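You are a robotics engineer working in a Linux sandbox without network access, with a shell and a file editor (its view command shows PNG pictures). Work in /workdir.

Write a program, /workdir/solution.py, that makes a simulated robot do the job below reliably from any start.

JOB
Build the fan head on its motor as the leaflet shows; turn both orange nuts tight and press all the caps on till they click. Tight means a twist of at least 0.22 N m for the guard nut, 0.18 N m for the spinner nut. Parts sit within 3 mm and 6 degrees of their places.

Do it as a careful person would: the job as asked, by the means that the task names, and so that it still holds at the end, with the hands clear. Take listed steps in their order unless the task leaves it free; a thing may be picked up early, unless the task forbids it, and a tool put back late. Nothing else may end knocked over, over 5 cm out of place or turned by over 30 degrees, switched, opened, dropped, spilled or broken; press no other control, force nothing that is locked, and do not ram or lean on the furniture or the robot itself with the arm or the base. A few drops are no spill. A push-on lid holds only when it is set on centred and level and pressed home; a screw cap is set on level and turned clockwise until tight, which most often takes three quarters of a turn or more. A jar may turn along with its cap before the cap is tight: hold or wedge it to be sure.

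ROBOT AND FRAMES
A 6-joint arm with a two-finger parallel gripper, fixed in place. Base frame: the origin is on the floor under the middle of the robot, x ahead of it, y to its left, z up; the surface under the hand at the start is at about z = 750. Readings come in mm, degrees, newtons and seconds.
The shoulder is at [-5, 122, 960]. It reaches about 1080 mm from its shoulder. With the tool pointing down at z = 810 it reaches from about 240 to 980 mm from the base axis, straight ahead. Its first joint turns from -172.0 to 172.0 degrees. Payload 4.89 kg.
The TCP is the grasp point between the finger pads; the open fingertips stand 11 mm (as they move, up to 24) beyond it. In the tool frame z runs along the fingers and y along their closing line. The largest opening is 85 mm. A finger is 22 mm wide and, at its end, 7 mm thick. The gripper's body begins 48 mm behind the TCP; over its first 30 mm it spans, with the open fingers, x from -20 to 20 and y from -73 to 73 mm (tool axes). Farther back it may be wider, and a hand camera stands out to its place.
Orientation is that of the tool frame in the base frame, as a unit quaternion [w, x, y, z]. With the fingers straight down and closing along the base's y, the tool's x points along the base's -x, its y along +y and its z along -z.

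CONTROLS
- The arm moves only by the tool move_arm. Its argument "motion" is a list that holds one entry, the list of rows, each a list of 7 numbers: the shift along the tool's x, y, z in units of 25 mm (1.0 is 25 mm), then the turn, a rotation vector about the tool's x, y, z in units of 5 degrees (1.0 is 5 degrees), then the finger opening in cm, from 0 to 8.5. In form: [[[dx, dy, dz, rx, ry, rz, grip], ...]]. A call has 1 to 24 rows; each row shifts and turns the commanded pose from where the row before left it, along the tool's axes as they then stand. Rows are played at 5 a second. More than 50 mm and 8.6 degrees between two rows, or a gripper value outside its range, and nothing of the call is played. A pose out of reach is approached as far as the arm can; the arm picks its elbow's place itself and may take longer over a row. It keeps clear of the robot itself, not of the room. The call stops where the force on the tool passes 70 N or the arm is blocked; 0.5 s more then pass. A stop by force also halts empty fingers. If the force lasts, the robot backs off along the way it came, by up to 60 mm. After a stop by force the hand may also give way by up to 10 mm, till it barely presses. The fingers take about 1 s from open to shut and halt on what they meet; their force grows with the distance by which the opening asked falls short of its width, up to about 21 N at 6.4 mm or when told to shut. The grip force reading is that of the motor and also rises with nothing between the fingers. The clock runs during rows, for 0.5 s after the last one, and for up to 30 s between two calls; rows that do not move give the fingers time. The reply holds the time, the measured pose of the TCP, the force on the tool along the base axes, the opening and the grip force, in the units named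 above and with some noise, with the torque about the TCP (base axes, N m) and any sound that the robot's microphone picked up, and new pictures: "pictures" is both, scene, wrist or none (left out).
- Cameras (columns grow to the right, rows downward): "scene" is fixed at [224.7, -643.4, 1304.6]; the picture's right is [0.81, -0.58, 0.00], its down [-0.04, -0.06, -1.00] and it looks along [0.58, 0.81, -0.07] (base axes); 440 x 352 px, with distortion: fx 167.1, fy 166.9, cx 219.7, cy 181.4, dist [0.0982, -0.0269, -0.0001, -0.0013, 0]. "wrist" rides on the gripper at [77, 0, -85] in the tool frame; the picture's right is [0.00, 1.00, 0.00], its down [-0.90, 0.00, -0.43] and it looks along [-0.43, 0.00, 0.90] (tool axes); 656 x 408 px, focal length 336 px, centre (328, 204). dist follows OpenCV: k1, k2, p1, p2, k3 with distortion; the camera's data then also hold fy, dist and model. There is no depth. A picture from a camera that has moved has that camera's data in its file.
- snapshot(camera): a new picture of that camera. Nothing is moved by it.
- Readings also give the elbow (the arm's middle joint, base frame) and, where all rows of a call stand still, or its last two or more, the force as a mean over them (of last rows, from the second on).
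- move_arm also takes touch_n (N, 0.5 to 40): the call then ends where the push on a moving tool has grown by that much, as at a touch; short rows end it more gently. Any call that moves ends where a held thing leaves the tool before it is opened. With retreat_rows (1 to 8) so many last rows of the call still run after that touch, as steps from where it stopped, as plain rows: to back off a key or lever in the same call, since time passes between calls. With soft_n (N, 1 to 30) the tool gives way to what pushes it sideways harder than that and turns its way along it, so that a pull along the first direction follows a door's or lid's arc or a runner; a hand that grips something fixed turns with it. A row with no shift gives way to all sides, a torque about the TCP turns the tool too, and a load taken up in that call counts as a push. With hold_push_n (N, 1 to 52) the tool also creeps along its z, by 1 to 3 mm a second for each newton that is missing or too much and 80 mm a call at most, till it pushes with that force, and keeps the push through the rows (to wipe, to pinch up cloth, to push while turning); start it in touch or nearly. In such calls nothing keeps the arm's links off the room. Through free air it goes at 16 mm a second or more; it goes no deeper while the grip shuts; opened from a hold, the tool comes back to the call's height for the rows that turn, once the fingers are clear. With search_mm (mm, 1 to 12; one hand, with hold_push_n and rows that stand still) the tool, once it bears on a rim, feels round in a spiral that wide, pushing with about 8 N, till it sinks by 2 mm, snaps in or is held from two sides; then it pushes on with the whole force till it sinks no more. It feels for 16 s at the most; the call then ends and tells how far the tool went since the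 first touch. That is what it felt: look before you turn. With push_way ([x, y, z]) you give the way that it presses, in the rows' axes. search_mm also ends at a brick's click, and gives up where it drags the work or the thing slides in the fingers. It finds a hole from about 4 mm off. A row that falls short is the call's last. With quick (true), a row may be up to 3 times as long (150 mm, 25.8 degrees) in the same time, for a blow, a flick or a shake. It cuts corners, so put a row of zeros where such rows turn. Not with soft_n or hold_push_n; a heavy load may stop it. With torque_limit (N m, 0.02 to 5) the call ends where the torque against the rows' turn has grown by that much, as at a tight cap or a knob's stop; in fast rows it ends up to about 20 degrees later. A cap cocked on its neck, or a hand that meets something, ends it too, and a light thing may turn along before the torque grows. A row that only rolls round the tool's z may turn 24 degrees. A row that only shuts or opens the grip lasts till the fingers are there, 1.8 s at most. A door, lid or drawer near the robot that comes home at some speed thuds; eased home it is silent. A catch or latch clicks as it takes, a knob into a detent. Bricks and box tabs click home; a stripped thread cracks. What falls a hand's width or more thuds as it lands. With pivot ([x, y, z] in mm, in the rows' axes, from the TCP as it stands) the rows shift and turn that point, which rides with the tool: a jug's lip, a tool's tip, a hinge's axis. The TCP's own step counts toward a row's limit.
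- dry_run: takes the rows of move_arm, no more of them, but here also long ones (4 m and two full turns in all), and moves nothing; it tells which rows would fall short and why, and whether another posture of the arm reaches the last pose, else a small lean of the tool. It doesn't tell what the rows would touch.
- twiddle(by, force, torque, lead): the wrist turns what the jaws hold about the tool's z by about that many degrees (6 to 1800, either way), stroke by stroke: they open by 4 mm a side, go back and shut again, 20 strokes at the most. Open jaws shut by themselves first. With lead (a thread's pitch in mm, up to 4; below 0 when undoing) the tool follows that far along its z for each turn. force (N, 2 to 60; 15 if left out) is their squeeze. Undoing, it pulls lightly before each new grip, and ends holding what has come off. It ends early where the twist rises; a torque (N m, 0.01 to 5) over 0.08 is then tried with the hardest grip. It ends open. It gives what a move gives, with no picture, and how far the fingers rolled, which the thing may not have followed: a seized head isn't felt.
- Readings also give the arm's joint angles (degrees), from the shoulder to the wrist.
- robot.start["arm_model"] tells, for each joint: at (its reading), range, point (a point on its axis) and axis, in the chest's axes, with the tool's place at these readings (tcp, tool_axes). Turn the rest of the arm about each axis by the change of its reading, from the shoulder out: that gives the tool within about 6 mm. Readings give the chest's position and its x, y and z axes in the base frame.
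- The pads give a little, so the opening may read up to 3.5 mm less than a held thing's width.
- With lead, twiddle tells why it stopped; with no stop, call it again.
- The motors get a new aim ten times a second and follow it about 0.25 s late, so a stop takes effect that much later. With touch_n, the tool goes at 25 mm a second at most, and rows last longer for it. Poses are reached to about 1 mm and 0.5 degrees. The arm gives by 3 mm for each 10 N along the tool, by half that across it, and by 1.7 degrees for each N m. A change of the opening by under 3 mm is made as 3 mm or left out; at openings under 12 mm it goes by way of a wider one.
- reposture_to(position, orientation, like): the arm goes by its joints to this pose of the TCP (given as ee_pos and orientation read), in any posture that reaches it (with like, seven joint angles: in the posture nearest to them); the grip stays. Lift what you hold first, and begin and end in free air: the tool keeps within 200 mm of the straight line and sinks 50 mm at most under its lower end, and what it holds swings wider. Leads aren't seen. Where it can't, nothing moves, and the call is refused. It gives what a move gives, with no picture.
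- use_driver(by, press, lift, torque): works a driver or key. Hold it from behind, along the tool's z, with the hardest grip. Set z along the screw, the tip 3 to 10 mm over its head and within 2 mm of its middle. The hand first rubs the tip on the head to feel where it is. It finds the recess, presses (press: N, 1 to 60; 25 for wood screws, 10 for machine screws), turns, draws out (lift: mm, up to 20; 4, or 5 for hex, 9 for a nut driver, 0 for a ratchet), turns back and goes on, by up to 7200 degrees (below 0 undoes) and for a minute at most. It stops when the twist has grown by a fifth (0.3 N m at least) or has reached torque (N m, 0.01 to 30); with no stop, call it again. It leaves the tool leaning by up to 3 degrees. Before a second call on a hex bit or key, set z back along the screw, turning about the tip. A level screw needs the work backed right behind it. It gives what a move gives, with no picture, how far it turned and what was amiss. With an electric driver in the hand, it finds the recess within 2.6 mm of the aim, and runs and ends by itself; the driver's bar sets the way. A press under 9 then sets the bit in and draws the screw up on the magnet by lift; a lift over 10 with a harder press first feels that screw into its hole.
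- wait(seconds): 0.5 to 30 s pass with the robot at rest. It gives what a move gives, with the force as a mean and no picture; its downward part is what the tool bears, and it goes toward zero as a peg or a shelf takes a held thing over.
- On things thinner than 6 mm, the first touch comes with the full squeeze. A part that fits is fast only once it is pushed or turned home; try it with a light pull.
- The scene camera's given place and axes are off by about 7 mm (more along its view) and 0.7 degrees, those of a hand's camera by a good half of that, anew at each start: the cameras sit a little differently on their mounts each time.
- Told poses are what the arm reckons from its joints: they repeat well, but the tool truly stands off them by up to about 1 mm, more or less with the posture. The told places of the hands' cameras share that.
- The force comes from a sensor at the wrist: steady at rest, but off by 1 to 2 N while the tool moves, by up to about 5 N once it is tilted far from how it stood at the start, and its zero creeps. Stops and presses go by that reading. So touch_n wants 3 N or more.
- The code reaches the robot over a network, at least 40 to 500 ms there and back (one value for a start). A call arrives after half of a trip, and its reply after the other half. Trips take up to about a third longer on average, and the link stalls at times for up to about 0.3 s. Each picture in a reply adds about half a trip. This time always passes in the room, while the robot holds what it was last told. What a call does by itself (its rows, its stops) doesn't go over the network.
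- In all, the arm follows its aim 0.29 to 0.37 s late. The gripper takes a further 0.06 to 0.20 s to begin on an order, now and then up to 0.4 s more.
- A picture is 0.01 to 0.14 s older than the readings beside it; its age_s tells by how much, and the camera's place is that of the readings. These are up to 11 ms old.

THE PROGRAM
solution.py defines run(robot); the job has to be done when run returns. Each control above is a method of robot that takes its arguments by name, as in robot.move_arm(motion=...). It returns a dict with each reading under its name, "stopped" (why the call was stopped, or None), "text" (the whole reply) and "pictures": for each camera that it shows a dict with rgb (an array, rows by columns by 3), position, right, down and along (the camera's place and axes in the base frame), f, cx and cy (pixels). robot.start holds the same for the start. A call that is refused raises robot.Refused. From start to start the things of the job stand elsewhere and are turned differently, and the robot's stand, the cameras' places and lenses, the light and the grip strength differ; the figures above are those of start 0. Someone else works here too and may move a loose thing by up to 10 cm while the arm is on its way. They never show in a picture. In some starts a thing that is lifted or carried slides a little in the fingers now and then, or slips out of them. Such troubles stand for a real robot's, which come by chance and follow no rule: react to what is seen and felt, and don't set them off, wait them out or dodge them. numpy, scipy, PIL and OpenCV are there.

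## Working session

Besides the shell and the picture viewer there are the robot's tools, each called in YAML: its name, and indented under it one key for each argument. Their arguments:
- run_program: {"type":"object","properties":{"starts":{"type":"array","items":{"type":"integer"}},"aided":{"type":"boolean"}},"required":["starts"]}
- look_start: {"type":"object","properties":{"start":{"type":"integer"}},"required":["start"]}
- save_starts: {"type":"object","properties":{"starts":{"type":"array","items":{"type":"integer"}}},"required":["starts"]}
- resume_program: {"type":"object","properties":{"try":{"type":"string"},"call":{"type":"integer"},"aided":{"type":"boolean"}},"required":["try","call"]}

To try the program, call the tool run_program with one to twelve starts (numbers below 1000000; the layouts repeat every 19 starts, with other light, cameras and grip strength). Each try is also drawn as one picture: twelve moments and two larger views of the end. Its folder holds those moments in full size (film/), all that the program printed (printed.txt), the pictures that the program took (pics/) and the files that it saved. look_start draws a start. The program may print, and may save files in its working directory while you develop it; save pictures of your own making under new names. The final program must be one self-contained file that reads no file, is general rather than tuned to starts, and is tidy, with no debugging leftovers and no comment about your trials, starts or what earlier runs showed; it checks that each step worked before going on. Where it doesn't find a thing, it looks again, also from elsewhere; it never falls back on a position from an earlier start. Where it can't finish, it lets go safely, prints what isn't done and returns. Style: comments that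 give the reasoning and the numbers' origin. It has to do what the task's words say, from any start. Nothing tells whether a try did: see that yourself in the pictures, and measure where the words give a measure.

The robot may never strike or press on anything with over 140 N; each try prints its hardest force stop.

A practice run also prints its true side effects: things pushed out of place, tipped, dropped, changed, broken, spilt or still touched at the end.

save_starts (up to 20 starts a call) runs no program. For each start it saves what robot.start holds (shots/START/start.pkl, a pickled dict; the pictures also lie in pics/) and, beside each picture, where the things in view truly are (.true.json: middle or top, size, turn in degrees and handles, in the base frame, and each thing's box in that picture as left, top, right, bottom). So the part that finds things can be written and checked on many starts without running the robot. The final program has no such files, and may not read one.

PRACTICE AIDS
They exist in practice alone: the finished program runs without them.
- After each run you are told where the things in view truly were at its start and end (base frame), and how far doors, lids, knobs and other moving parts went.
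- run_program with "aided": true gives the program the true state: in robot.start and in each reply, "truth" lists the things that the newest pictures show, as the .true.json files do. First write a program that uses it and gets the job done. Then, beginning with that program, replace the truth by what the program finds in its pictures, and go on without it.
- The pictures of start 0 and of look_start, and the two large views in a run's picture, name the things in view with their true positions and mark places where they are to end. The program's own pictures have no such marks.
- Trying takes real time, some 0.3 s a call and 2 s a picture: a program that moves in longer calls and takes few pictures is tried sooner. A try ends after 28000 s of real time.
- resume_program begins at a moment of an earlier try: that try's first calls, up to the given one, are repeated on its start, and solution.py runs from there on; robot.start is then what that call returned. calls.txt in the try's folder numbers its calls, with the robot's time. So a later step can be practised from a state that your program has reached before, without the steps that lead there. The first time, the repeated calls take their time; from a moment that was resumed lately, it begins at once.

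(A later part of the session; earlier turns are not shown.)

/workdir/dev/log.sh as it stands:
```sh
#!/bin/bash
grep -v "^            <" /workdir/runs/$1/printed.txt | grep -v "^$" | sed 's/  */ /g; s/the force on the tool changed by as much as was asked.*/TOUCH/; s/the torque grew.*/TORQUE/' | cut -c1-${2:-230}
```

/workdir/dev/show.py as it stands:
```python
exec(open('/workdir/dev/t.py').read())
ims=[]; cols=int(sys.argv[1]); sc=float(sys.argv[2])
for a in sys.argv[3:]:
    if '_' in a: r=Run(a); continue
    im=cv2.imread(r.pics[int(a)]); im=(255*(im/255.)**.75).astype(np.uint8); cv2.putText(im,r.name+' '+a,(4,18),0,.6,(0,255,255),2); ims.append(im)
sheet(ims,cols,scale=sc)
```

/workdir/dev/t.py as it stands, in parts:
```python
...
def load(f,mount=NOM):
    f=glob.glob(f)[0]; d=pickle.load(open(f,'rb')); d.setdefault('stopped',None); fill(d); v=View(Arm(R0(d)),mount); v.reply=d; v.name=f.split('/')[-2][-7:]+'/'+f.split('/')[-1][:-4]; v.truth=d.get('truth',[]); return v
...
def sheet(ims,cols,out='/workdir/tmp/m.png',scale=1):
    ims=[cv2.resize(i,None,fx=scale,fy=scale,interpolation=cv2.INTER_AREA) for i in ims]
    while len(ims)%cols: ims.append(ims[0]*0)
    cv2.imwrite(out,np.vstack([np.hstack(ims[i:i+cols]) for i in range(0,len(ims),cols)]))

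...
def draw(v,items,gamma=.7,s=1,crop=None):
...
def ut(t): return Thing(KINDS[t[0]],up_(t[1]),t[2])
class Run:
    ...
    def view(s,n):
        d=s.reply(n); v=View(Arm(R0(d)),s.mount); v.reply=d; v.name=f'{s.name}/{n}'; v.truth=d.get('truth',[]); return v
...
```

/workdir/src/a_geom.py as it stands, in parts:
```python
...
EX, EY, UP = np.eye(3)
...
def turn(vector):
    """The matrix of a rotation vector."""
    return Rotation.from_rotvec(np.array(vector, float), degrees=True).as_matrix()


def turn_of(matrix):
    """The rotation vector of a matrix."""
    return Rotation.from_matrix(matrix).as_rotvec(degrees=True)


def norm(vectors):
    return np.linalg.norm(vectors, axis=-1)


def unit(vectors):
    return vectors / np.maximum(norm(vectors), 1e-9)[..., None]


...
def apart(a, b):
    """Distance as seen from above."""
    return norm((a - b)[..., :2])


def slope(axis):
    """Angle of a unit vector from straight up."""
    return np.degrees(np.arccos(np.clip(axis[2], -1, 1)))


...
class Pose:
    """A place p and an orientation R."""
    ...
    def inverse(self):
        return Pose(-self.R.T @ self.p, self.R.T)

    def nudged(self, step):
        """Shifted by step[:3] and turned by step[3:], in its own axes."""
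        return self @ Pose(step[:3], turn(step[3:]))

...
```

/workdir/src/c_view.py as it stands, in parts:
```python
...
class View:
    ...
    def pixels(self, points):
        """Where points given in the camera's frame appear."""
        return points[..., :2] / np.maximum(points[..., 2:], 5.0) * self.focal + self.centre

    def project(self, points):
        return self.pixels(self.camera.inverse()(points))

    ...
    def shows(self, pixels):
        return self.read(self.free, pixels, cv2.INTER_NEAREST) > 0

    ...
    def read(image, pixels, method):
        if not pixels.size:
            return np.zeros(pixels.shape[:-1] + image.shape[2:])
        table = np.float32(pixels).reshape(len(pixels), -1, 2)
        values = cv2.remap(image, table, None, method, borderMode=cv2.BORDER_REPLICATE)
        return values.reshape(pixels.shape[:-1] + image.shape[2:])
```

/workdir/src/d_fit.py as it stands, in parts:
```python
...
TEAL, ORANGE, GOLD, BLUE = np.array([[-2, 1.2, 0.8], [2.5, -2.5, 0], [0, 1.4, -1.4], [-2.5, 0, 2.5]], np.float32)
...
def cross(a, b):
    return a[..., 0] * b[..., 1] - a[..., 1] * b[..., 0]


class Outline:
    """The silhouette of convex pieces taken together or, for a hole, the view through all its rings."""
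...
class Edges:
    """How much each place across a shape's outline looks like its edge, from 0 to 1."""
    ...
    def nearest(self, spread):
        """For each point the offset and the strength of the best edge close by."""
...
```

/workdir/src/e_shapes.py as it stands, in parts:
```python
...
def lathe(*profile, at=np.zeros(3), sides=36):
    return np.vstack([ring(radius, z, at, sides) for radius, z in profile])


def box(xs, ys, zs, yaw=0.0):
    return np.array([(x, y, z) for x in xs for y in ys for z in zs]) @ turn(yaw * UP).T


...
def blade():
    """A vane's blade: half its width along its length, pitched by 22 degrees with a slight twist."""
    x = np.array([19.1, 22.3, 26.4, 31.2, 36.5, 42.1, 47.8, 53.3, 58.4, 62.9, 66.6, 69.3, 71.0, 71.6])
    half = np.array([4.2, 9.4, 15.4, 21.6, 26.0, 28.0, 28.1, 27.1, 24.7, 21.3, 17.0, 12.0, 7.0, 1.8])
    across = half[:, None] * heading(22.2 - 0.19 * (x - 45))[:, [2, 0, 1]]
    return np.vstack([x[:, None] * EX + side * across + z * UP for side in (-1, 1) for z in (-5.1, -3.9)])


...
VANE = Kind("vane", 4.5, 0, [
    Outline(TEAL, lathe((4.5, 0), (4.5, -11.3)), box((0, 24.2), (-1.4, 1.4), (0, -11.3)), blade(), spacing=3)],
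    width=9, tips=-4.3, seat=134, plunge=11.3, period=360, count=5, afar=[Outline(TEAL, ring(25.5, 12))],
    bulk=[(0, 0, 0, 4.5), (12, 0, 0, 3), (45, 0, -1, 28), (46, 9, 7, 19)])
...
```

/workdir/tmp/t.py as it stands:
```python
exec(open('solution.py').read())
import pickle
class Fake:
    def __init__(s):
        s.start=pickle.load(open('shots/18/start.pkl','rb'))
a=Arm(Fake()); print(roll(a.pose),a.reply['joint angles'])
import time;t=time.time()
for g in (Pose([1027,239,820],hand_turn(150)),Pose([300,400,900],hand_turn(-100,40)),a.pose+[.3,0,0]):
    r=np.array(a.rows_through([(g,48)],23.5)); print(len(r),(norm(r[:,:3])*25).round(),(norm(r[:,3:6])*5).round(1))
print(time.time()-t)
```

View /workdir/runs/016_start0/film.png

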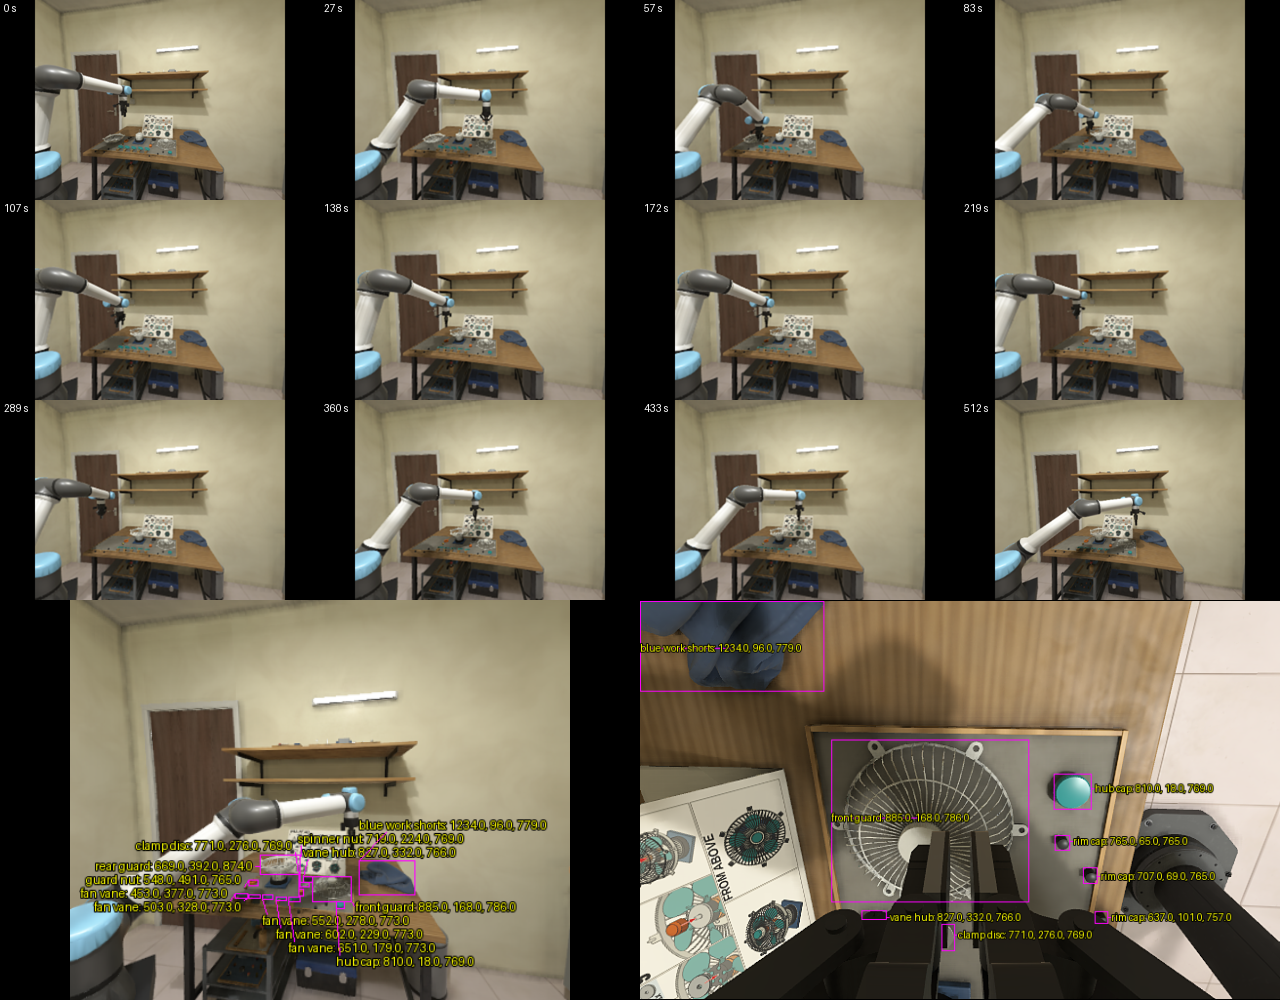

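```bash
cd /workdir && dev/log.sh 016_start7 200 | awk '/INSTALL guard nut/{f=1} f' | grep -v "choose" | head -75
```

```text
 49 138 INSTALL guard nut 3 cpu 21
 51 144 inspect <guard nut [-156. -13. 0.] yaw 0.0 tilt 0.0 q 0.75 err [-0.1 1.6 0.2] tilt 0> => <guard nut [-155.3 -14.2 -0. ] yaw 0.0 tilt 0.0 q 0.68 err [-0.4 0.2 0.1] tilt 0> 
 53 148 [-156.8 -13.8 38.7] F [-0.5, -0.2, -0.2] w 61.2 stopped in row 3: TOUCH
 54 149 [-157.9 -14.5 35.8] F [0.2, 0.0, -0.2] w 61.2 stopped in row 4: TOUCH
 56 153 grasp plan cost 0.8 held [ 1.1 -0.4 25.5] w 61.5 ([-156.3 -13.8 25.5] yaw -45 lean 5) -> ([ -0.9 0.7 128.5] yaw -60 lean 5) => True w 50.0
 57 158 check_hold => None moved [-0.3 0.1 0.8] turned [ 0. -0.9 -0. ] err [-0.5 -0.7 -0.6] tilt 0
 59 160 [ -0.9 -0. 138.6] F [0.1, 0.3, -0.4] w 50.0 stopped in row 4: TOUCH
 60 162 [ -0.7 -0.2 134.4] F [0.1, 0.0, -0.5] w 50.0 stopped in row 5: TOUCH
 61 163 [ -0.5 0.6 132.2] F [0.4, -0.4, -0.5] w 50.0 stopped in row 4: TOUCH
 62 165 [ -0.6 0.6 131.9] F [0.3, 0.4, 0.0] w 50.0 stopped in row 3: TOUCH
 63 173 [ -0.7 0.6 128.2] F [0.9, 1.2, 0.7] w 50.0 the tool went since the first touch: [-0.2, 0.1, -3.5] / stopped in row 3: it sank and bears again, or is held from two sides; the commanded pose is 
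 63 173 lower 5 => -1.11 w 50.0
 64 174 put_on => None 
 88 282 [ -0.1 0.1 122.3] F [-0.1, -0.2, -0.1] w 48.4 stopped in row 12: TORQUE
 100 295 wring 0.00 => 0.42 
 102 299 check_seat guard nut => <guard nut [ 0.1 0.2 95.7] yaw -44.7 tilt 0.2 q 0.58 err [ 0.2 0.1 -0.2] tilt 0> 
 102 299 INSTALL drive collar 4 cpu 21
 104 304 inspect <drive collar [-155.8 -84.2 8. ] yaw 0.0 tilt 0.0 q 0.70 err [ 0. -0.1 0.1] tilt 0> => <drive collar [-155.4 -84.3 8. ] yaw 0.0 tilt 0.0 q 0.66 err [ 0.2 -0.5 0.1] tilt 0> 
 107 310 grasp plan cost 0.7 held [ 0.3 -0.2 23.7] w 31 ([-155.4 -84.1 31.7] yaw 45 lean 0) -> ([ 0. 0.3 135.7] yaw 30 lean 0) => True w 18.7
 108 315 check_hold => None moved [0. 0.1 0.8] turned [-0. 0.8 -0. ] err [-0.4 -0.4 -0.9] tilt 1
 110 321 lower 38 => -0.87 w 18.7
 111 323 put_on => None 
 112 326 check_seat drive collar => <drive collar [ 0.1 0.3 112. ] yaw -44.7 tilt 0.1 q 0.53 err [0.3 0.2 0.2] tilt 0> 
 112 326 INSTALL vane hub 5 cpu 22
 114 332 inspect <vane hub [ 215. -125. 0.] yaw -0.0 tilt 0.0 q 0.00 err [-0.2 -0. 0.1] tilt 0 dyaw 0.0> => <vane hub [ 214.9 -124.8 -0.1] yaw 0.0 tilt 0.0 q 0.69 err [-0.2 0.1 0. ] tilt 0 dyaw 0.0> 
 117 338 grasp plan cost 0.1 held [-0.4 0.5 24.1] w 63.6 ([ 215.2 -125.4 24. ] yaw 15 lean 0) -> ([ 0.5 -0.4 142.1] yaw 42 lean 0) => True w 51.7
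 118 344 check_hold => None moved [ 0.2 -0.5 0.5] turned [-0.1 -0.1 -0.1] err [-0.2 -0. -0.1] tilt 0 dyaw 0.1
 120 350 lower 32 => -0.29 w 51.7
 121 351 put_on => None 
 122 354 check_seat vane hub => <vane hub [ 0.3 0.1 117.5] yaw -44.4 tilt 0.2 q 0.68 err [ 0.2 -0.1 -0.4] tilt 0 dyaw 0.6> 
 122 354 INSTALL vane 6 cpu 22
 124 359 inspect <vane [ -70.8 -193.7 28.4] yaw 46.0 tilt 10.5 q 0.74 err [1.6 0.3 2.5] tilt 28 dyaw 1.0> => <vane [ -73.8 -191.6 31.4] yaw 45.5 tilt 28.4 q 0.79 err [ 0.2 0.5 -0.7] tilt 28 dyaw 0.5> 
 126 364 inspect <vane [ 68.6 -194.8 28.6] yaw 45.1 tilt 10.4 q 0.75 err [ 1.3 -0.9 2.7] tilt 28 dyaw 0.1> => <vane [ 66.1 -192. 31. ] yaw 45.1 tilt 28.2 q 0.72 err [ 0.5 -0.3 -1. ] tilt 28 dyaw 0.1> 
 128 370 inspect <vane [-141. -193.5 28.1] yaw 45.4 tilt 10.5 q 0.77 err [ 1.2 -0.4 2.2] tilt 28 dyaw 0.4> => <vane [-143.9 -191.1 30.8] yaw 45.3 tilt 28.3 q 0.77 err [-0.2 0.2 -1.2] tilt 28 dyaw 0.3>
 130 375 inspect <vane [ -0.9 -193.8 27.9] yaw 45.7 tilt 10.3 q 0.76 err [ 1.3 -0. 2.1] tilt 28 dyaw 0.7> => <vane [ -3.9 -192. 31.2] yaw 45.0 tilt 28.2 q 0.74 err [-0.2 -0.1 -0.8] tilt 28 dyaw 0.0> 
 132 380 inspect <vane [ 138.9 -194.6 28. ] yaw 45.7 tilt 10.3 q 0.75 err [ 2.1 -0. 2.2] tilt 28 dyaw 0.7> => <vane [ 136.2 -192.1 29.8] yaw 45.4 tilt 27.7 q 0.75 err [ 1.2 0.5 -2. ] tilt 28 dyaw 0.4>
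 134 386 inspect <vane [-143.9 -191.1 30.8] yaw 45.3 tilt 28.3 q 0.77 err [-0.2 0.2 -1.2] tilt 28 dyaw 0.3> => <vane [-143.7 -191.2 31.1] yaw 45.6 tilt 28.2 q 0.78 err [-0.2 0.1 -1. ] tilt 28 dyaw 0.6
 137 392 grasp plan cost 4.8 held [ 0.2 -0.7 19.8] w 21 ([-150.3 -185.5 48.9] yaw 52 lean 24) -> ([ 14.9 0.7 153.7] yaw -45 lean 5) => True w 9.2
 139 399 check_hold => None moved [-0. 0. 0.2] turned [ 1.9 -0.6 -0.9] err [ 1.2 -0. -0.7] tilt 3 dyaw 2.8
 141 402 [ 14.5 0.2 164.3] F [0.3, 0.0, 0.1] w 9.2 stopped in row 7: TOUCH
 142 403 [ 14.8 -0.2 163.8] F [0.2, 0.2, -0.5] w 9.2 stopped in row 3: TOUCH
 143 421 [ 17.4 -4.1 158.8] F [-0.6, 3.9, 1.9] w 9.2 the tool went since the first touch: [-1.2, -4.8, -0.5]
 143 421 lower 11.30 => -0.22 w 9.2
 144 422 put_on => None 
 146 427 press [644.7 557.5 897.1] => 892.43 
 148 432 check_seat vane => None 
 152 442 survey => None 
 154 453 inspect <vane [ -4.2 -191.1 31.3] yaw 44.4 tilt 28.0 q 0.77 err [ 0.5 0.6 -0.7] tilt 28 dyaw -0.6> => <vane [ -3.4 -191.7 30.4] yaw 45.4 tilt 28.2 q 0.75 err [ 0.2 -0.1 -1.6] tilt 28 dyaw 0.4
 157 459 grasp plan cost 4.3 held [-0.5 -0.1 19.8] w 21 ([ -9.4 -186.6 48.6] yaw 52 lean 24) -> ([ 14.3 0.1 153.7] yaw -44 lean 5) => True w 9.2
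 159 466 check_hold => None moved [ 0.1 -0. 0.2] turned [ 0.1 -0.5 0.3] err [ 1.1 -1.2 -1.5] tilt 0 dyaw 0.3
 161 469 [ 14.5 0.2 163.1] F [0.2, 0.4, 0.3] w 9.2 stopped in row 7: TOUCH
 162 470 [ 14.5 0.2 163.1] F [0.5, 0.4, 0.7] w 9.2 stopped in row 3: TOUCH
 163 487 [ 15.5 -0.7 163.2] F [1.5, -1.4, 2.8] w 9.2 the tool went since the first touch: [-0.2, -1.3, -0.2]
 163 487 lower 11.30 => 4.15 w 9.2
 164 488 check_hold => None moved [-0.4 -0. -0.1] turned [-0. 0.8 0.2] err [ 0.6 -1.2 -2. ] tilt 1 dyaw 0.2
 166 491 [ 14.1 -0.2 163.2] F [0.0, 0.4, 0.8] w 9.2 stopped in row 7: TOUCH
 167 492 [ 14.2 -0.4 163.2] F [0.5, 0.2, 1.2] w 9.2 stopped in row 3: TOUCH
 168 510 [ 16.7 -0. 162.8] F [-1.3, 0.2, 2.1] w 9.2 the tool went since the first touch: [1.8, -1.5, -0.2]
 168 510 lower 11.30 => 3.63 w 9.2
 169 511 check_hold => None moved [-0.2 -0. 0.2] turned [0.1 0.4 0. ] err [ 1.5 -0.5 -1.4] tilt 1 dyaw 0.4
 171 514 [ 14.2 0.1 163.4] F [0.1, 0.2, 0.4] w 9.2 stopped in row 6: TOUCH
 172 515 [ 14.1 0.1 163.4] F [-0.5, 0.4, 0.9] w 9.2 stopped in row 3: TOUCH
 173 532 [ 19.4 -2. 162.6] F [0.4, -1.3, 2.8] w 9.2 the tool went since the first touch: [2.0, -5.3, -0.5]
 173 532 lower 11.30 => 3.38 w 9.2
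 174 533 check_hold => None moved [-0.3 -0. 0.2] turned [ 0.5 0.3 -0.3] err [ 1.6 -1.2 -1.9] tilt 1 dyaw 1.0
 176 536 [ 12.9 -0.1 163.4] F [0.6, -0.1, 0.6] w 9.2 stopped in row 7: TOUCH
 177 537 [ 12.9 0.1 163.3] F [-0.2, -0.1, 0.6] w 9.2 stopped in row 3: TOUCH
 178 555 [ 19.1 -4.6 162.8] F [1.2, 0.9, 3.1] w 9.2 the tool went since the first touch: [0.9, -7.7, -0.6]
 178 555 lower 11.30 => 3.53 w 9.2
 178 555 !! put_on the vane does not go on
Stopped: the vane does not go on. Not done: vanes, clamp disc, spinner nut, front guard, rim caps, hub cap.
 181 562 check_hold => None moved [-0.4 0. -0. ] turned [ 0.3 0.4 -0.6] err [ 2.3 -0.5 -1.4] tilt 1 dyaw 1.3
 183 565 lower 0 => -0.03 w 9.2
 built 5 clicks 0 cpu 32 ['148:seat none', '163:lower short', '168:lower short', '173:lower short', '178:lower short', '178:put_on:the vane does not go on']
```

```bash
cd /workdir && for s in 2 16; do dev/log.sh 016_start$s 200 | awk '/INSTALL vane 6/{f=1} f' | grep -v -E "choose|inspect|put_on" ; done; python dev/show.py 2 1 016_start7 122 139 147 148 159 164
```

```text
 131 391 INSTALL vane 6 cpu 20
 144 427 grasp plan cost 3.7 held [-0.6 -0.2 20.6] w 21 ([ -78.6 -188.1 49.9] yaw 52 lean 21) -> ([ 12.2 0.2 154.2] yaw -45 lean 10) => True w 9.2
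 146 434 check_hold => None moved [-0.4 0.1 0.2] turned [-0.2 -0.2 -0.4] err [ 1.1 -0.2 -2.4] tilt 1 dyaw 1.4
 148 437 [ 12. 0. 164.6] F [0.5, -1.0, 1.0] w 9.2 stopped in row 7: TOUCH
 149 439 [ 12. 0. 164.6] F [0.4, -1.0, 1.2] w 9.2 stopped in row 3: TOUCH
 150 444 [ 13.7 0.6 159.6] F [0.9, -0.3, 1.3] w 9.2 the tool went since the first touch: [1.6, -0.7, -5.2] / stopped in row 3: it sank and bears again, or is held from two sides; the commanded pose is
 150 444 lower 11.30 => -0.23 w 9.2
 153 450 press [643.8 557.7 896.5] => 891.63 
 154 454 check_seat vane => <vane [ 15.7 0.6 133.1] yaw -43.8 tilt 1.8 q 0.34 err [-0.3 0.5 3.6] tilt 11 dyaw 0.2> 
 154 454 INSTALL vane 7 cpu 23
 160 470 grasp plan cost 3.9 held [ 0.2 0.3 20.1] w 21 ([ -8.4 -186.9 50. ] yaw 52 lean 21) -> ([ 4.3 12.5 153.8] yaw 27 lean 10) => True w 9.2
 161 475 check_hold => None moved [ 0. -0.1 0.3] turned [0.7 0.4 0.2] err [ 0.2 0.8 -2.3] tilt 1 dyaw -0.4
 163 478 [ 4.2 12.4 164.7] F [1.1, -0.3, 1.2] w 9.2 stopped in row 6: TOUCH
 164 479 [ 4.2 12.4 164.6] F [1.2, -0.2, 1.2] w 9.2 stopped in row 3: TOUCH
 165 482 [ 5.2 14. 159.3] F [1.1, -1.1, 1.5] w 9.2 the tool went since the first touch: [1.6, 0.9, -5.3] / stopped in row 3: it sank and bears again, or is held from two sides; the commanded pose is n
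 165 482 lower 11.30 => -0.57 w 9.2
 168 489 press [646.8 576.8 896.5] => 891.53 
 169 493 check_seat vane => <vane [ 5.4 14.4 132.8] yaw 27.6 tilt 2.0 q 0.37 err [-1.3 0. 3.2] tilt 12 dyaw -1.4> 
 169 493 INSTALL vane 8 cpu 23
 174 505 grasp plan cost 3.7 held [ 0.1 0. 20.2] w 21 ([ 131.7 -186.7 49.3] yaw 52 lean 21) -> ([-10.7 7.8 153.9] yaw 99 lean 10) => True w 9.2
 176 512 check_hold => None moved [-0.2 -0.1 0.1] turned [-0.3 1.8 1.3] err [-2. 1.3 -2.3] tilt 2 dyaw 1.5
 178 515 [ -9.9 7.4 164.4] F [0.7, -0.5, 1.6] w 9.2 stopped in row 6: TOUCH
 179 516 [-10.2 7.4 164.2] F [1.2, -0.9, 2.3] w 9.2 stopped in row 3: TOUCH
 180 528 [ -9.3 8.8 159.7] F [1.2, -0.8, 0.9] w 9.2 the tool went since the first touch: [1.9, 0.2, -4.2] / stopped in row 3: it sank and bears again, or is held from two sides; the commanded pose is 
 180 528 lower 11.30 => -0.29 w 9.2
 183 534 press [629.6 585.6 896.5] => 891.63 
 185 540 check_seat vane => <vane [-12. 11.1 133.6] yaw 93.8 tilt 2.9 q 0.32 err [-2.7 -0.2 1.4] tilt 9 dyaw 1.8> 
 185 540 INSTALL vane 9 cpu 24
enough
 built 8 clicks 0 cpu 24 []
 109 336 INSTALL vane 6 cpu 19
 124 379 grasp plan cost 5.0 held [-0.7 -0.2 20.5] w 21 ([-148.9 -187.7 49. ] yaw 53 lean 21) -> ([ 12.3 0.5 154.1] yaw -44 lean 10) => True w 9.2
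 126 386 check_hold => None moved [-0.3 -0. 0.3] turned [ 0.6 -0.3 -0.2] err [ 0.8 -1.7 -2.3] tilt 1 dyaw 0.7
 128 389 [ 12.2 0.8 163.6] F [-0.1, 0.5, 0.9] w 9.2 stopped in row 7: TOUCH
 129 390 [ 11.4 0.9 163.6] F [-0.4, 0.6, 1.0] w 9.2 stopped in row 2: TOUCH
 130 402 [ 15.6 -0.3 159.4] F [-0.1, 0.9, 0.7] w 9.2 the tool went since the first touch: [2.2, -3.5, -4.1] / stopped in row 3: it sank and bears again, or is held from two sides; the commanded pose i
 130 402 lower 11.30 => -0.37 w 9.2
 133 409 press [750.2 380.6 896.9] => 892.33 
 134 412 check_seat vane => <vane [ 15.2 0.1 132.8] yaw -44.6 tilt 1.8 q 0.34 err [-1.1 0.1 3.7] tilt 12 dyaw -1.6> 
 134 412 INSTALL vane 7 cpu 22
 139 424 grasp plan cost 5.1 held [-0.3 0.2 21.7] w 21 ([ -8.6 -187.4 49.2] yaw 52 lean 20) -> ([ 4. 11.7 155.3] yaw 27 lean 10) => True w 9.2
 140 429 check_hold => None moved [-0.2 0. 0.1] turned [0.1 0. 1.1] err [ 2.2 1.1 -3.2] tilt 1 dyaw -1.0
 142 432 [ 3.8 11.4 164. ] F [-0.3, 1.3, 0.9] w 9.2 stopped in row 6: TOUCH
 143 434 [ 3.8 11.6 163.9] F [-0.2, 1.0, 1.0] w 9.2 stopped in row 3: TOUCH
 144 450 [ 3.4 16.3 159.4] F [-0.1, 0.5, 1.3] w 9.2 the tool went since the first touch: [3.3, 3.5, -4.1] / stopped in row 3: it sank and bears again, or is held from two sides; the commanded pose is 
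 144 450 lower 11.30 => -0.46 w 9.2
 147 456 press [753. 399.8 896.9] => 892.33 
 148 460 check_seat vane => <vane [ 4.6 14.8 133. ] yaw 26.9 tilt 1.9 q 0.32 err [-1.2 -0.5 3.9] tilt 12 dyaw -0.1> 
 148 460 INSTALL vane 8 cpu 23
 153 472 grasp plan cost 5.0 held [ 0.1 -0. 20.4] w 21 ([ 131.3 -187.6 48.9] yaw 52 lean 21) -> ([-10.7 7.4 154.1] yaw 100 lean 10) => True w 9.2
 155 478 check_hold => None moved [-0.4 -0. 0. ] turned [0.5 0.1 0.4] err [-1.3 1.9 -2.1] tilt 0 dyaw 0.1
 157 481 [-10.5 6.3 163.5] F [-0.4, 0.8, 1.6] w 9.2 stopped in row 7: TOUCH
 158 483 [ -9.7 7.5 163.8] F [-0.3, 0.2, 0.8] w 9.2 stopped in row 2: TOUCH
 159 494 [-13.4 9.8 159.7] F [0.2, -0.4, 0.6] w 9.2 the tool went since the first touch: [0.0, 4.0, -3.7] / stopped in row 3: it sank and bears again, or is held from two sides; the commanded pose is 
 159 494 lower 11.30 => -0.13 w 9.2
 162 501 press [735.6 408.4 896.9] => 892.33 
 163 505 check_seat vane => <vane [-13.1 9.4 133.5] yaw 104.0 tilt 1.1 q 0.36 err [ 0.7 -0.5 2.8] tilt 9 dyaw -1.0> 
 163 505 INSTALL vane 9 cpu 23
enough
 built 8 clicks 0 cpu 23 []
```

View /workdir/tmp/m.png

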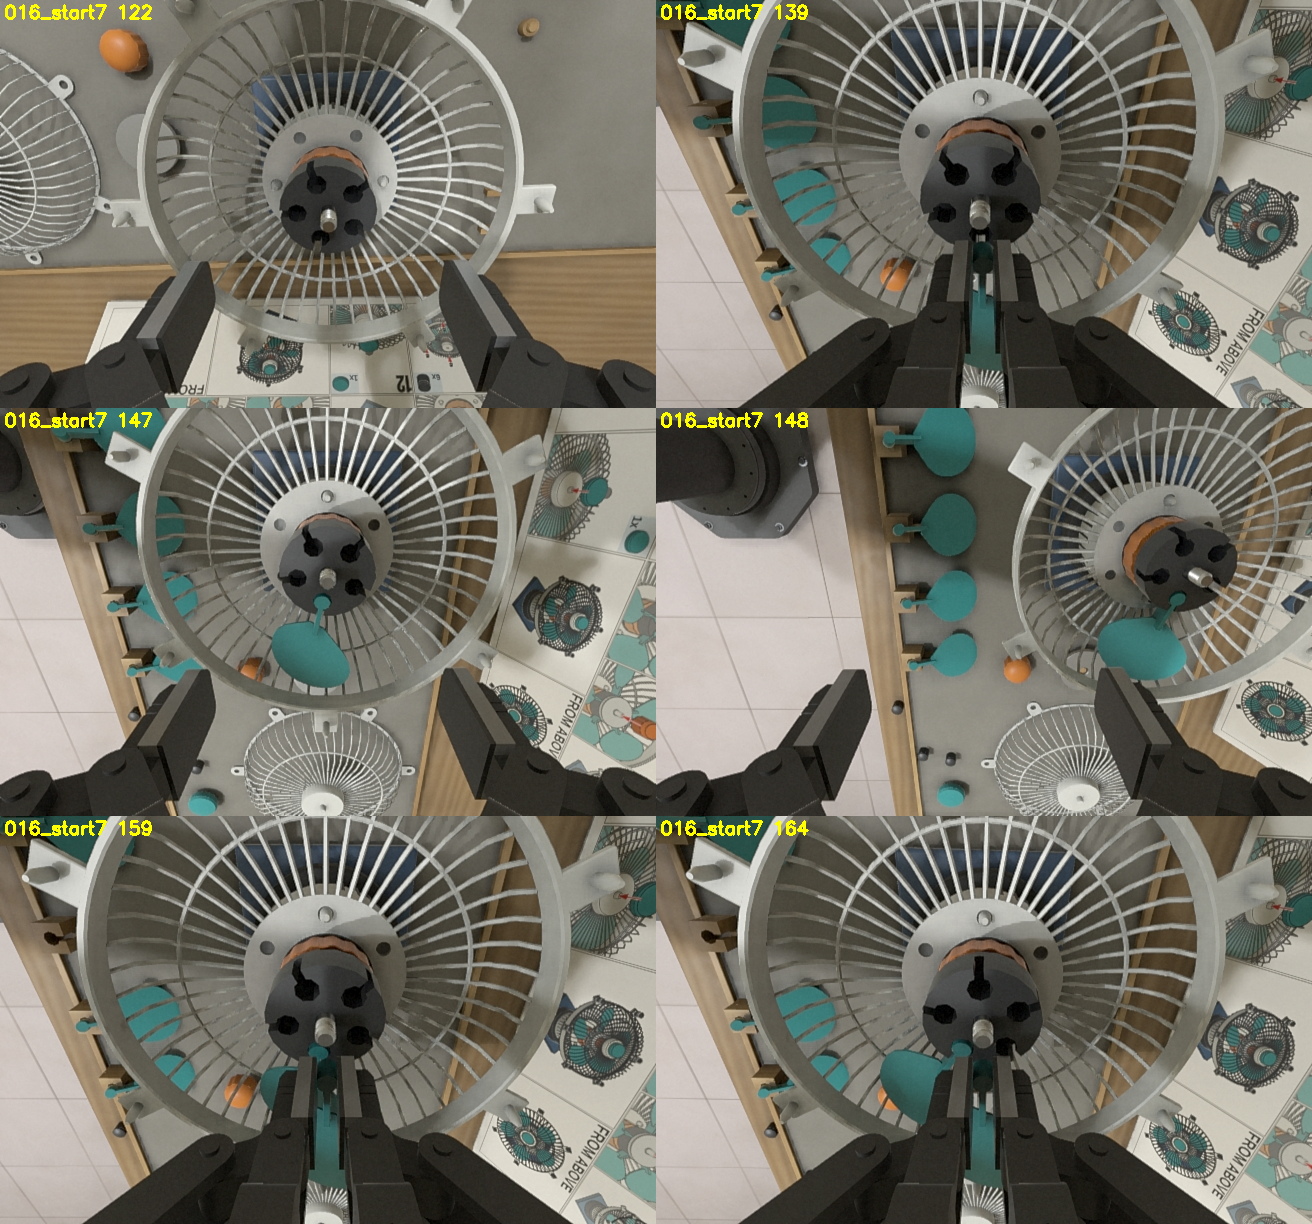

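```bash
cd /workdir && cat > dev/tv.py <<'E'
exec(open('/workdir/dev/t.py').read())
ims=[]
for name in ('016_start2','016_start16','016_start7'):
    r=Run(name); k=0
    for e in r.log['ev']:
        if e[1]=='hold' and e[2][0]=='vane' and k<2:
            k+=1; v=r.view(e[0]); t=ut(e[2]); ims.append(draw(v,[(VANE.shape,t.pose)],.45,4,(100,130)))
sheet(ims,3)
E
python dev/tv.py; grep -l "spinner" runs/*/printed.txt; ls runs/010_start0 runs/014_start0 | head -60
```

```text
runs/011_start5/printed.txt
runs/014_start0/printed.txt
runs/015_start0/printed.txt
runs/015_start5/printed.txt
runs/016_start0/printed.txt
runs/016_start16/printed.txt
runs/016_start18/printed.txt
runs/016_start2/printed.txt
runs/016_start5/printed.txt
runs/016_start7/printed.txt
runs/010_start0:
calls.txt
film
film.png
nut_06.pkl
nut_07.pkl
pics
printed.txt
rear_01.pkl
rear_02.pkl
rear_03.pkl
solution.py
washer_04.pkl
washer_05.pkl

runs/014_start0:
01_all.pkl
02_pre.pkl
03_above.pkl
04_down.pkl
05_rel.pkl
06_pre.pkl
07_above.pkl
08_down.pkl
09_tight.pkl
10_tight.pkl
11_rel.pkl
12_pre.pkl
13_above.pkl
14_down.pkl
15_rel.pkl
16_pre.pkl
17_above.pkl
18_down.pkl
19_rel.pkl
20_pre.pkl
21_above.pkl
22_down.pkl
23_rel.pkl
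24_rel.pkl
25_pre.pkl
26_above.pkl
27_down.pkl
28_rel.pkl
calls.txt
film
film.png
pics
printed.txt
solution.py
```

View /workdir/tmp/m.png

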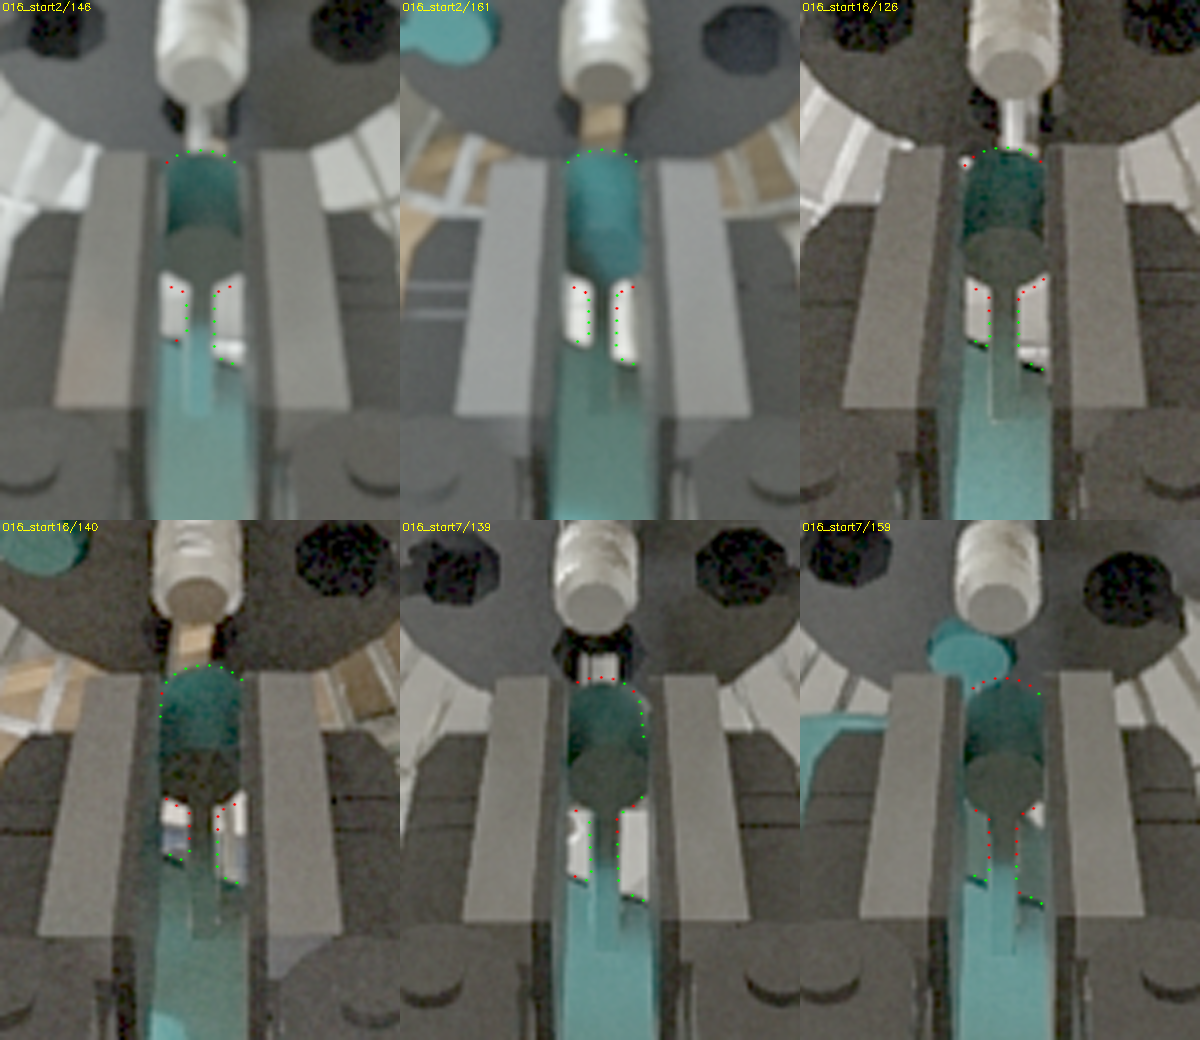

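```bash
cd /workdir && cat > dev/tv.py <<'E'
exec(open('/workdir/dev/t.py').read())
ims=[]
for name in ('016_start16','016_start7'):
    r=Run(name); k=0
    for e in r.log['ev']:
        if e[1]=='inspect' and e[2][0]=='vane' and k<2:
            k+=1; t=ut(e[2])
            for n in (e[0]-1,e[0]):
                v=r.view(n); ims.append(draw(v,[(VANE.shape,t.pose)],.6,5,(80,90),) if n==e[0] else draw(v,[(VANE.shape,t.pose)],.6,10,(40,45),))
    print([t for t in v.truth if 'vane' in t['name']][:2])
sheet(ims,4)
d=pickle.load(open('runs/014_start0/11_rel.pkl','rb')); print([(t['name'],t['centre'],t['tilt'],t['yaw']) for t in d['truth'] if 'vane' in t['name'] or 'disc' in t['name'] or 'nut' in t['name']])
d=pickle.load(open('runs/014_start0/05_rel.pkl','rb')); print([(t['name'],t['centre'],t['tilt'],t['yaw']) for t in d['truth'] if 'vane' in t['name'] or 'disc' in t['name']])
E
python dev/tv.py
```

```text
[{'name': 'vane hub', 'centre': [739.0, 393.0, 884.0], 'size': [52.0, 52.0, 16.0], 'yaw': -44.0, 'tilt': 0, 'foot_top_z': [876.0, 892.0]}, {'name': 'fan vane', 'centre': [524.0, 377.0, 773.0], 'size': [76.0, 52.0, 22.0], 'yaw': 45.0, 'tilt': 28, 'foot_top_z': [742.0, 804.0]}]
[{'name': 'vane hub', 'centre': [633.0, 569.0, 884.0], 'size': [52.0, 52.0, 16.0], 'yaw': -117.0, 'tilt': 0, 'foot_top_z': [876.0, 892.0]}, {'name': 'fan vane', 'centre': [418.0, 554.0, 773.0], 'size': [76.0, 52.0, 22.0], 'yaw': 45.0, 'tilt': 28, 'foot_top_z': [742.0, 804.0]}]
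[('vane hub', [827.0, 332.0, 766.0], 0, -45.0), ('fan vane', [453.0, 377.0, 773.0], 28, 45.0), ('fan vane', [503.0, 328.0, 773.0], 28, 45.0), ('fan vane', [552.0, 278.0, 773.0], 28, 45.0), ('fan vane', [602.0, 229.0, 773.0], 28, 45.0), ('fan vane', [651.0, 179.0, 773.0], 28, 45.0), ('clamp disc', [668.0, 393.0, 878.0], 0, -41.0), ('guard nut', [668.0, 393.0, 861.0], 0, 57.0), ('spinner nut', [668.0, 393.0, 908.0], 0, -11.0)]
[('vane hub', [827.0, 332.0, 766.0], 0, -45.0), ('fan vane', [453.0, 377.0, 773.0], 28, 45.0), ('fan vane', [502.0, 328.0, 773.0], 28, 45.0), ('fan vane', [552.0, 278.0, 773.0], 28, 45.0), ('fan vane', [602.0, 229.0, 773.0], 28, 45.0), ('fan vane', [651.0, 179.0, 773.0], 28, 45.0), ('clamp disc', [668.0, 392.0, 878.0], 0, -41.0)]
```

View /workdir/tmp/m.png

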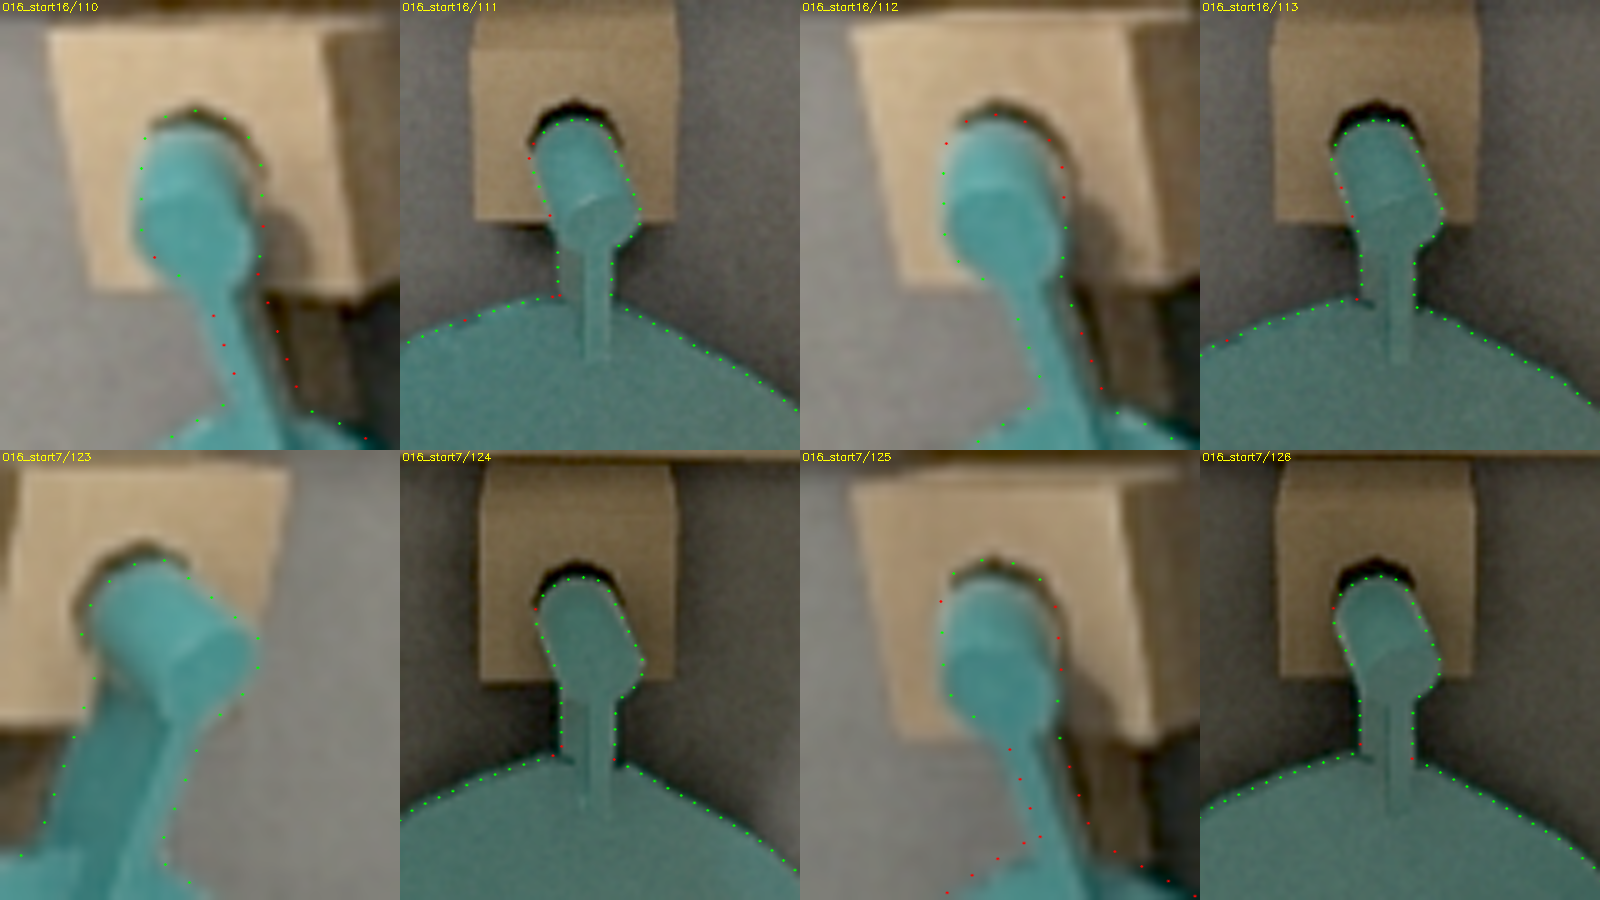

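```bash
cd /workdir && cat > dev/tv2.py <<'E'
exec(open('/workdir/dev/t.py').read())
data=[]
for name in ('016_start16','016_start7','016_start2','016_start0','016_start18','016_start5'):
    r=Run(name); k=0
    for n in sorted(r.pics):
        d=r.log['calls'][n]; T=[t for t in d.get('truth',[]) if t['name']=='fan vane' and t['tilt']==28 and t['centre'][2]==773]
        if not T: continue
        v=r.view(n)
        for t in T:
            c=np.array(t['centre']); px=v.project(c); dist=norm(c-v.camera.p)
            if dist<330 and np.all(np.abs(px-v.centre)<v.centre-30) and v.shows(px[None])[0] and (apart(v.camera.p,r.tray.p)>130) and k<40:
                bx=round((r.tray.inverse()(c)[0]+4)/70)*70; data.append((v,r.tray@Pose((bx,-196,0),turn(90*UP)),dist)); k+=1
    print(name,k)
    if name=='016_start7': t=[ut(e[2]) for e in r.log['ev'] if e[1]=='inspect' and e[2][0]=='vane'][0]; P0=(r.tray@Pose((-70,-196,0),turn(90*UP))).inverse()@t.pose
B=blade()
def shape(x):
    r,L,hw,sx,sy,dz,dx,sz=x[6:]
    b=(B-[45,0,-4.5])*[1+sx/26,1+sy/26,1+sz/10]+[45+dx,0,-4.5+dz]
    return [Outline(TEAL, lathe((4.5+r, 0), (4.5+r, -11.3-L)), box((0, 24.2), (-1.4-hw, 1.4+hw), (0, -11.3-L)), b, spacing=3)]
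def signed(sh,v,seen,q):
    # signed distance to union of hulls
    out=np.full(len(q),1e9)
    for piece in sh[0].pieces:
        px=v.pixels(seen(piece)); o=cv2.convexHull(np.float32(px),returnPoints=False)[:,0]; h=px[np.append(o,o[0])]
        out=np.minimum(out,-cross(unit(np.diff(h,axis=0)),q[:,None]-h[:-1]).min(axis=1))
    return out
x=np.zeros(15)
for it in range(7):
    N=np.eye(15)*.5; g=-.5*x; tot=[]
    shs=[shape((x+.02*e)[:14]) for e in np.eye(15)]; sh=shape(x[:14])
    for v,F,dist in data:
        seen=lambda x:v.camera.inverse()@F@P0.nudged(x[:6])
        e=Edges(sh,v,seen(x),4)
        if len(e.points)<20: continue
        m,st=e.nearest(1.5); q=e.pixels+m[:,None]*e.normals; r0=signed(sh,v,seen(x),q)-x[14]
        J=np.array([(signed(shs[i],v,seen(x+.02*np.eye(15)[i]),q)-x[14]-r0)/.02 for i in range(14)]+[-np.ones(len(q))]).T
        w=st**2/(1+(r0/.8)**2); N+=J.T*w@J; g-=J.T*w@r0; tot.append(np.abs(r0).mean())
    x+=np.linalg.solve(N,g); print(x,np.mean(tot))
P=P0.nudged(x[:6]); print(P.p,turn_of(P.R),slope(P.axis),P([33.5,0,-4.5+x[11]]))
E
time python dev/tv2.py
```

```text
016_start16 40
016_start7 40
016_start2 40
016_start0 22
016_start18 28
016_start5 33
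[ 0.   -0.33 -0.46  1.16 -0.08 -0.28  0.03 -0.41  0.09 -0.09  0.11  0.1   0.02 -0.39  0.04] 0.903776235727538
[-0.02 -0.51 -0.59  1.71 -0.18 -0.39  0.04 -0.45  0.13 -0.09  0.16 -0.01  0.04 -0.55  0.03] 0.7016314333605421
[-0.04 -0.61 -0.64  1.89 -0.26 -0.43  0.03 -0.43  0.16 -0.08  0.18 -0.1   0.04 -0.58  0.01] 0.6360190180212234
[-0.05 -0.67 -0.65  1.94 -0.3  -0.44  0.03 -0.4   0.18 -0.06  0.19 -0.16  0.05 -0.57 -0.01] 0.615957825990163
[-0.06 -0.71 -0.64  1.91 -0.32 -0.43  0.02 -0.35  0.2  -0.04  0.19 -0.21  0.05 -0.53 -0.02] 0.6095560199950663
[-0.07 -0.73 -0.63  1.84 -0.33 -0.41  0.01 -0.31  0.21 -0.03  0.18 -0.24  0.06 -0.49 -0.03] 0.6071340468493254
[-0.08 -0.75 -0.63  1.78 -0.33 -0.4   0.01 -0.28  0.22 -0.02  0.18 -0.25  0.06 -0.46 -0.04] 0.6060578621319879
[ 4.16  2.91 31.12] [-15.86  21.96   2.98] 27.08688263995401 [33.48  1.53 14.29]
real	0m10.098s
user	0m9.859s
sys	0m0.300s
```

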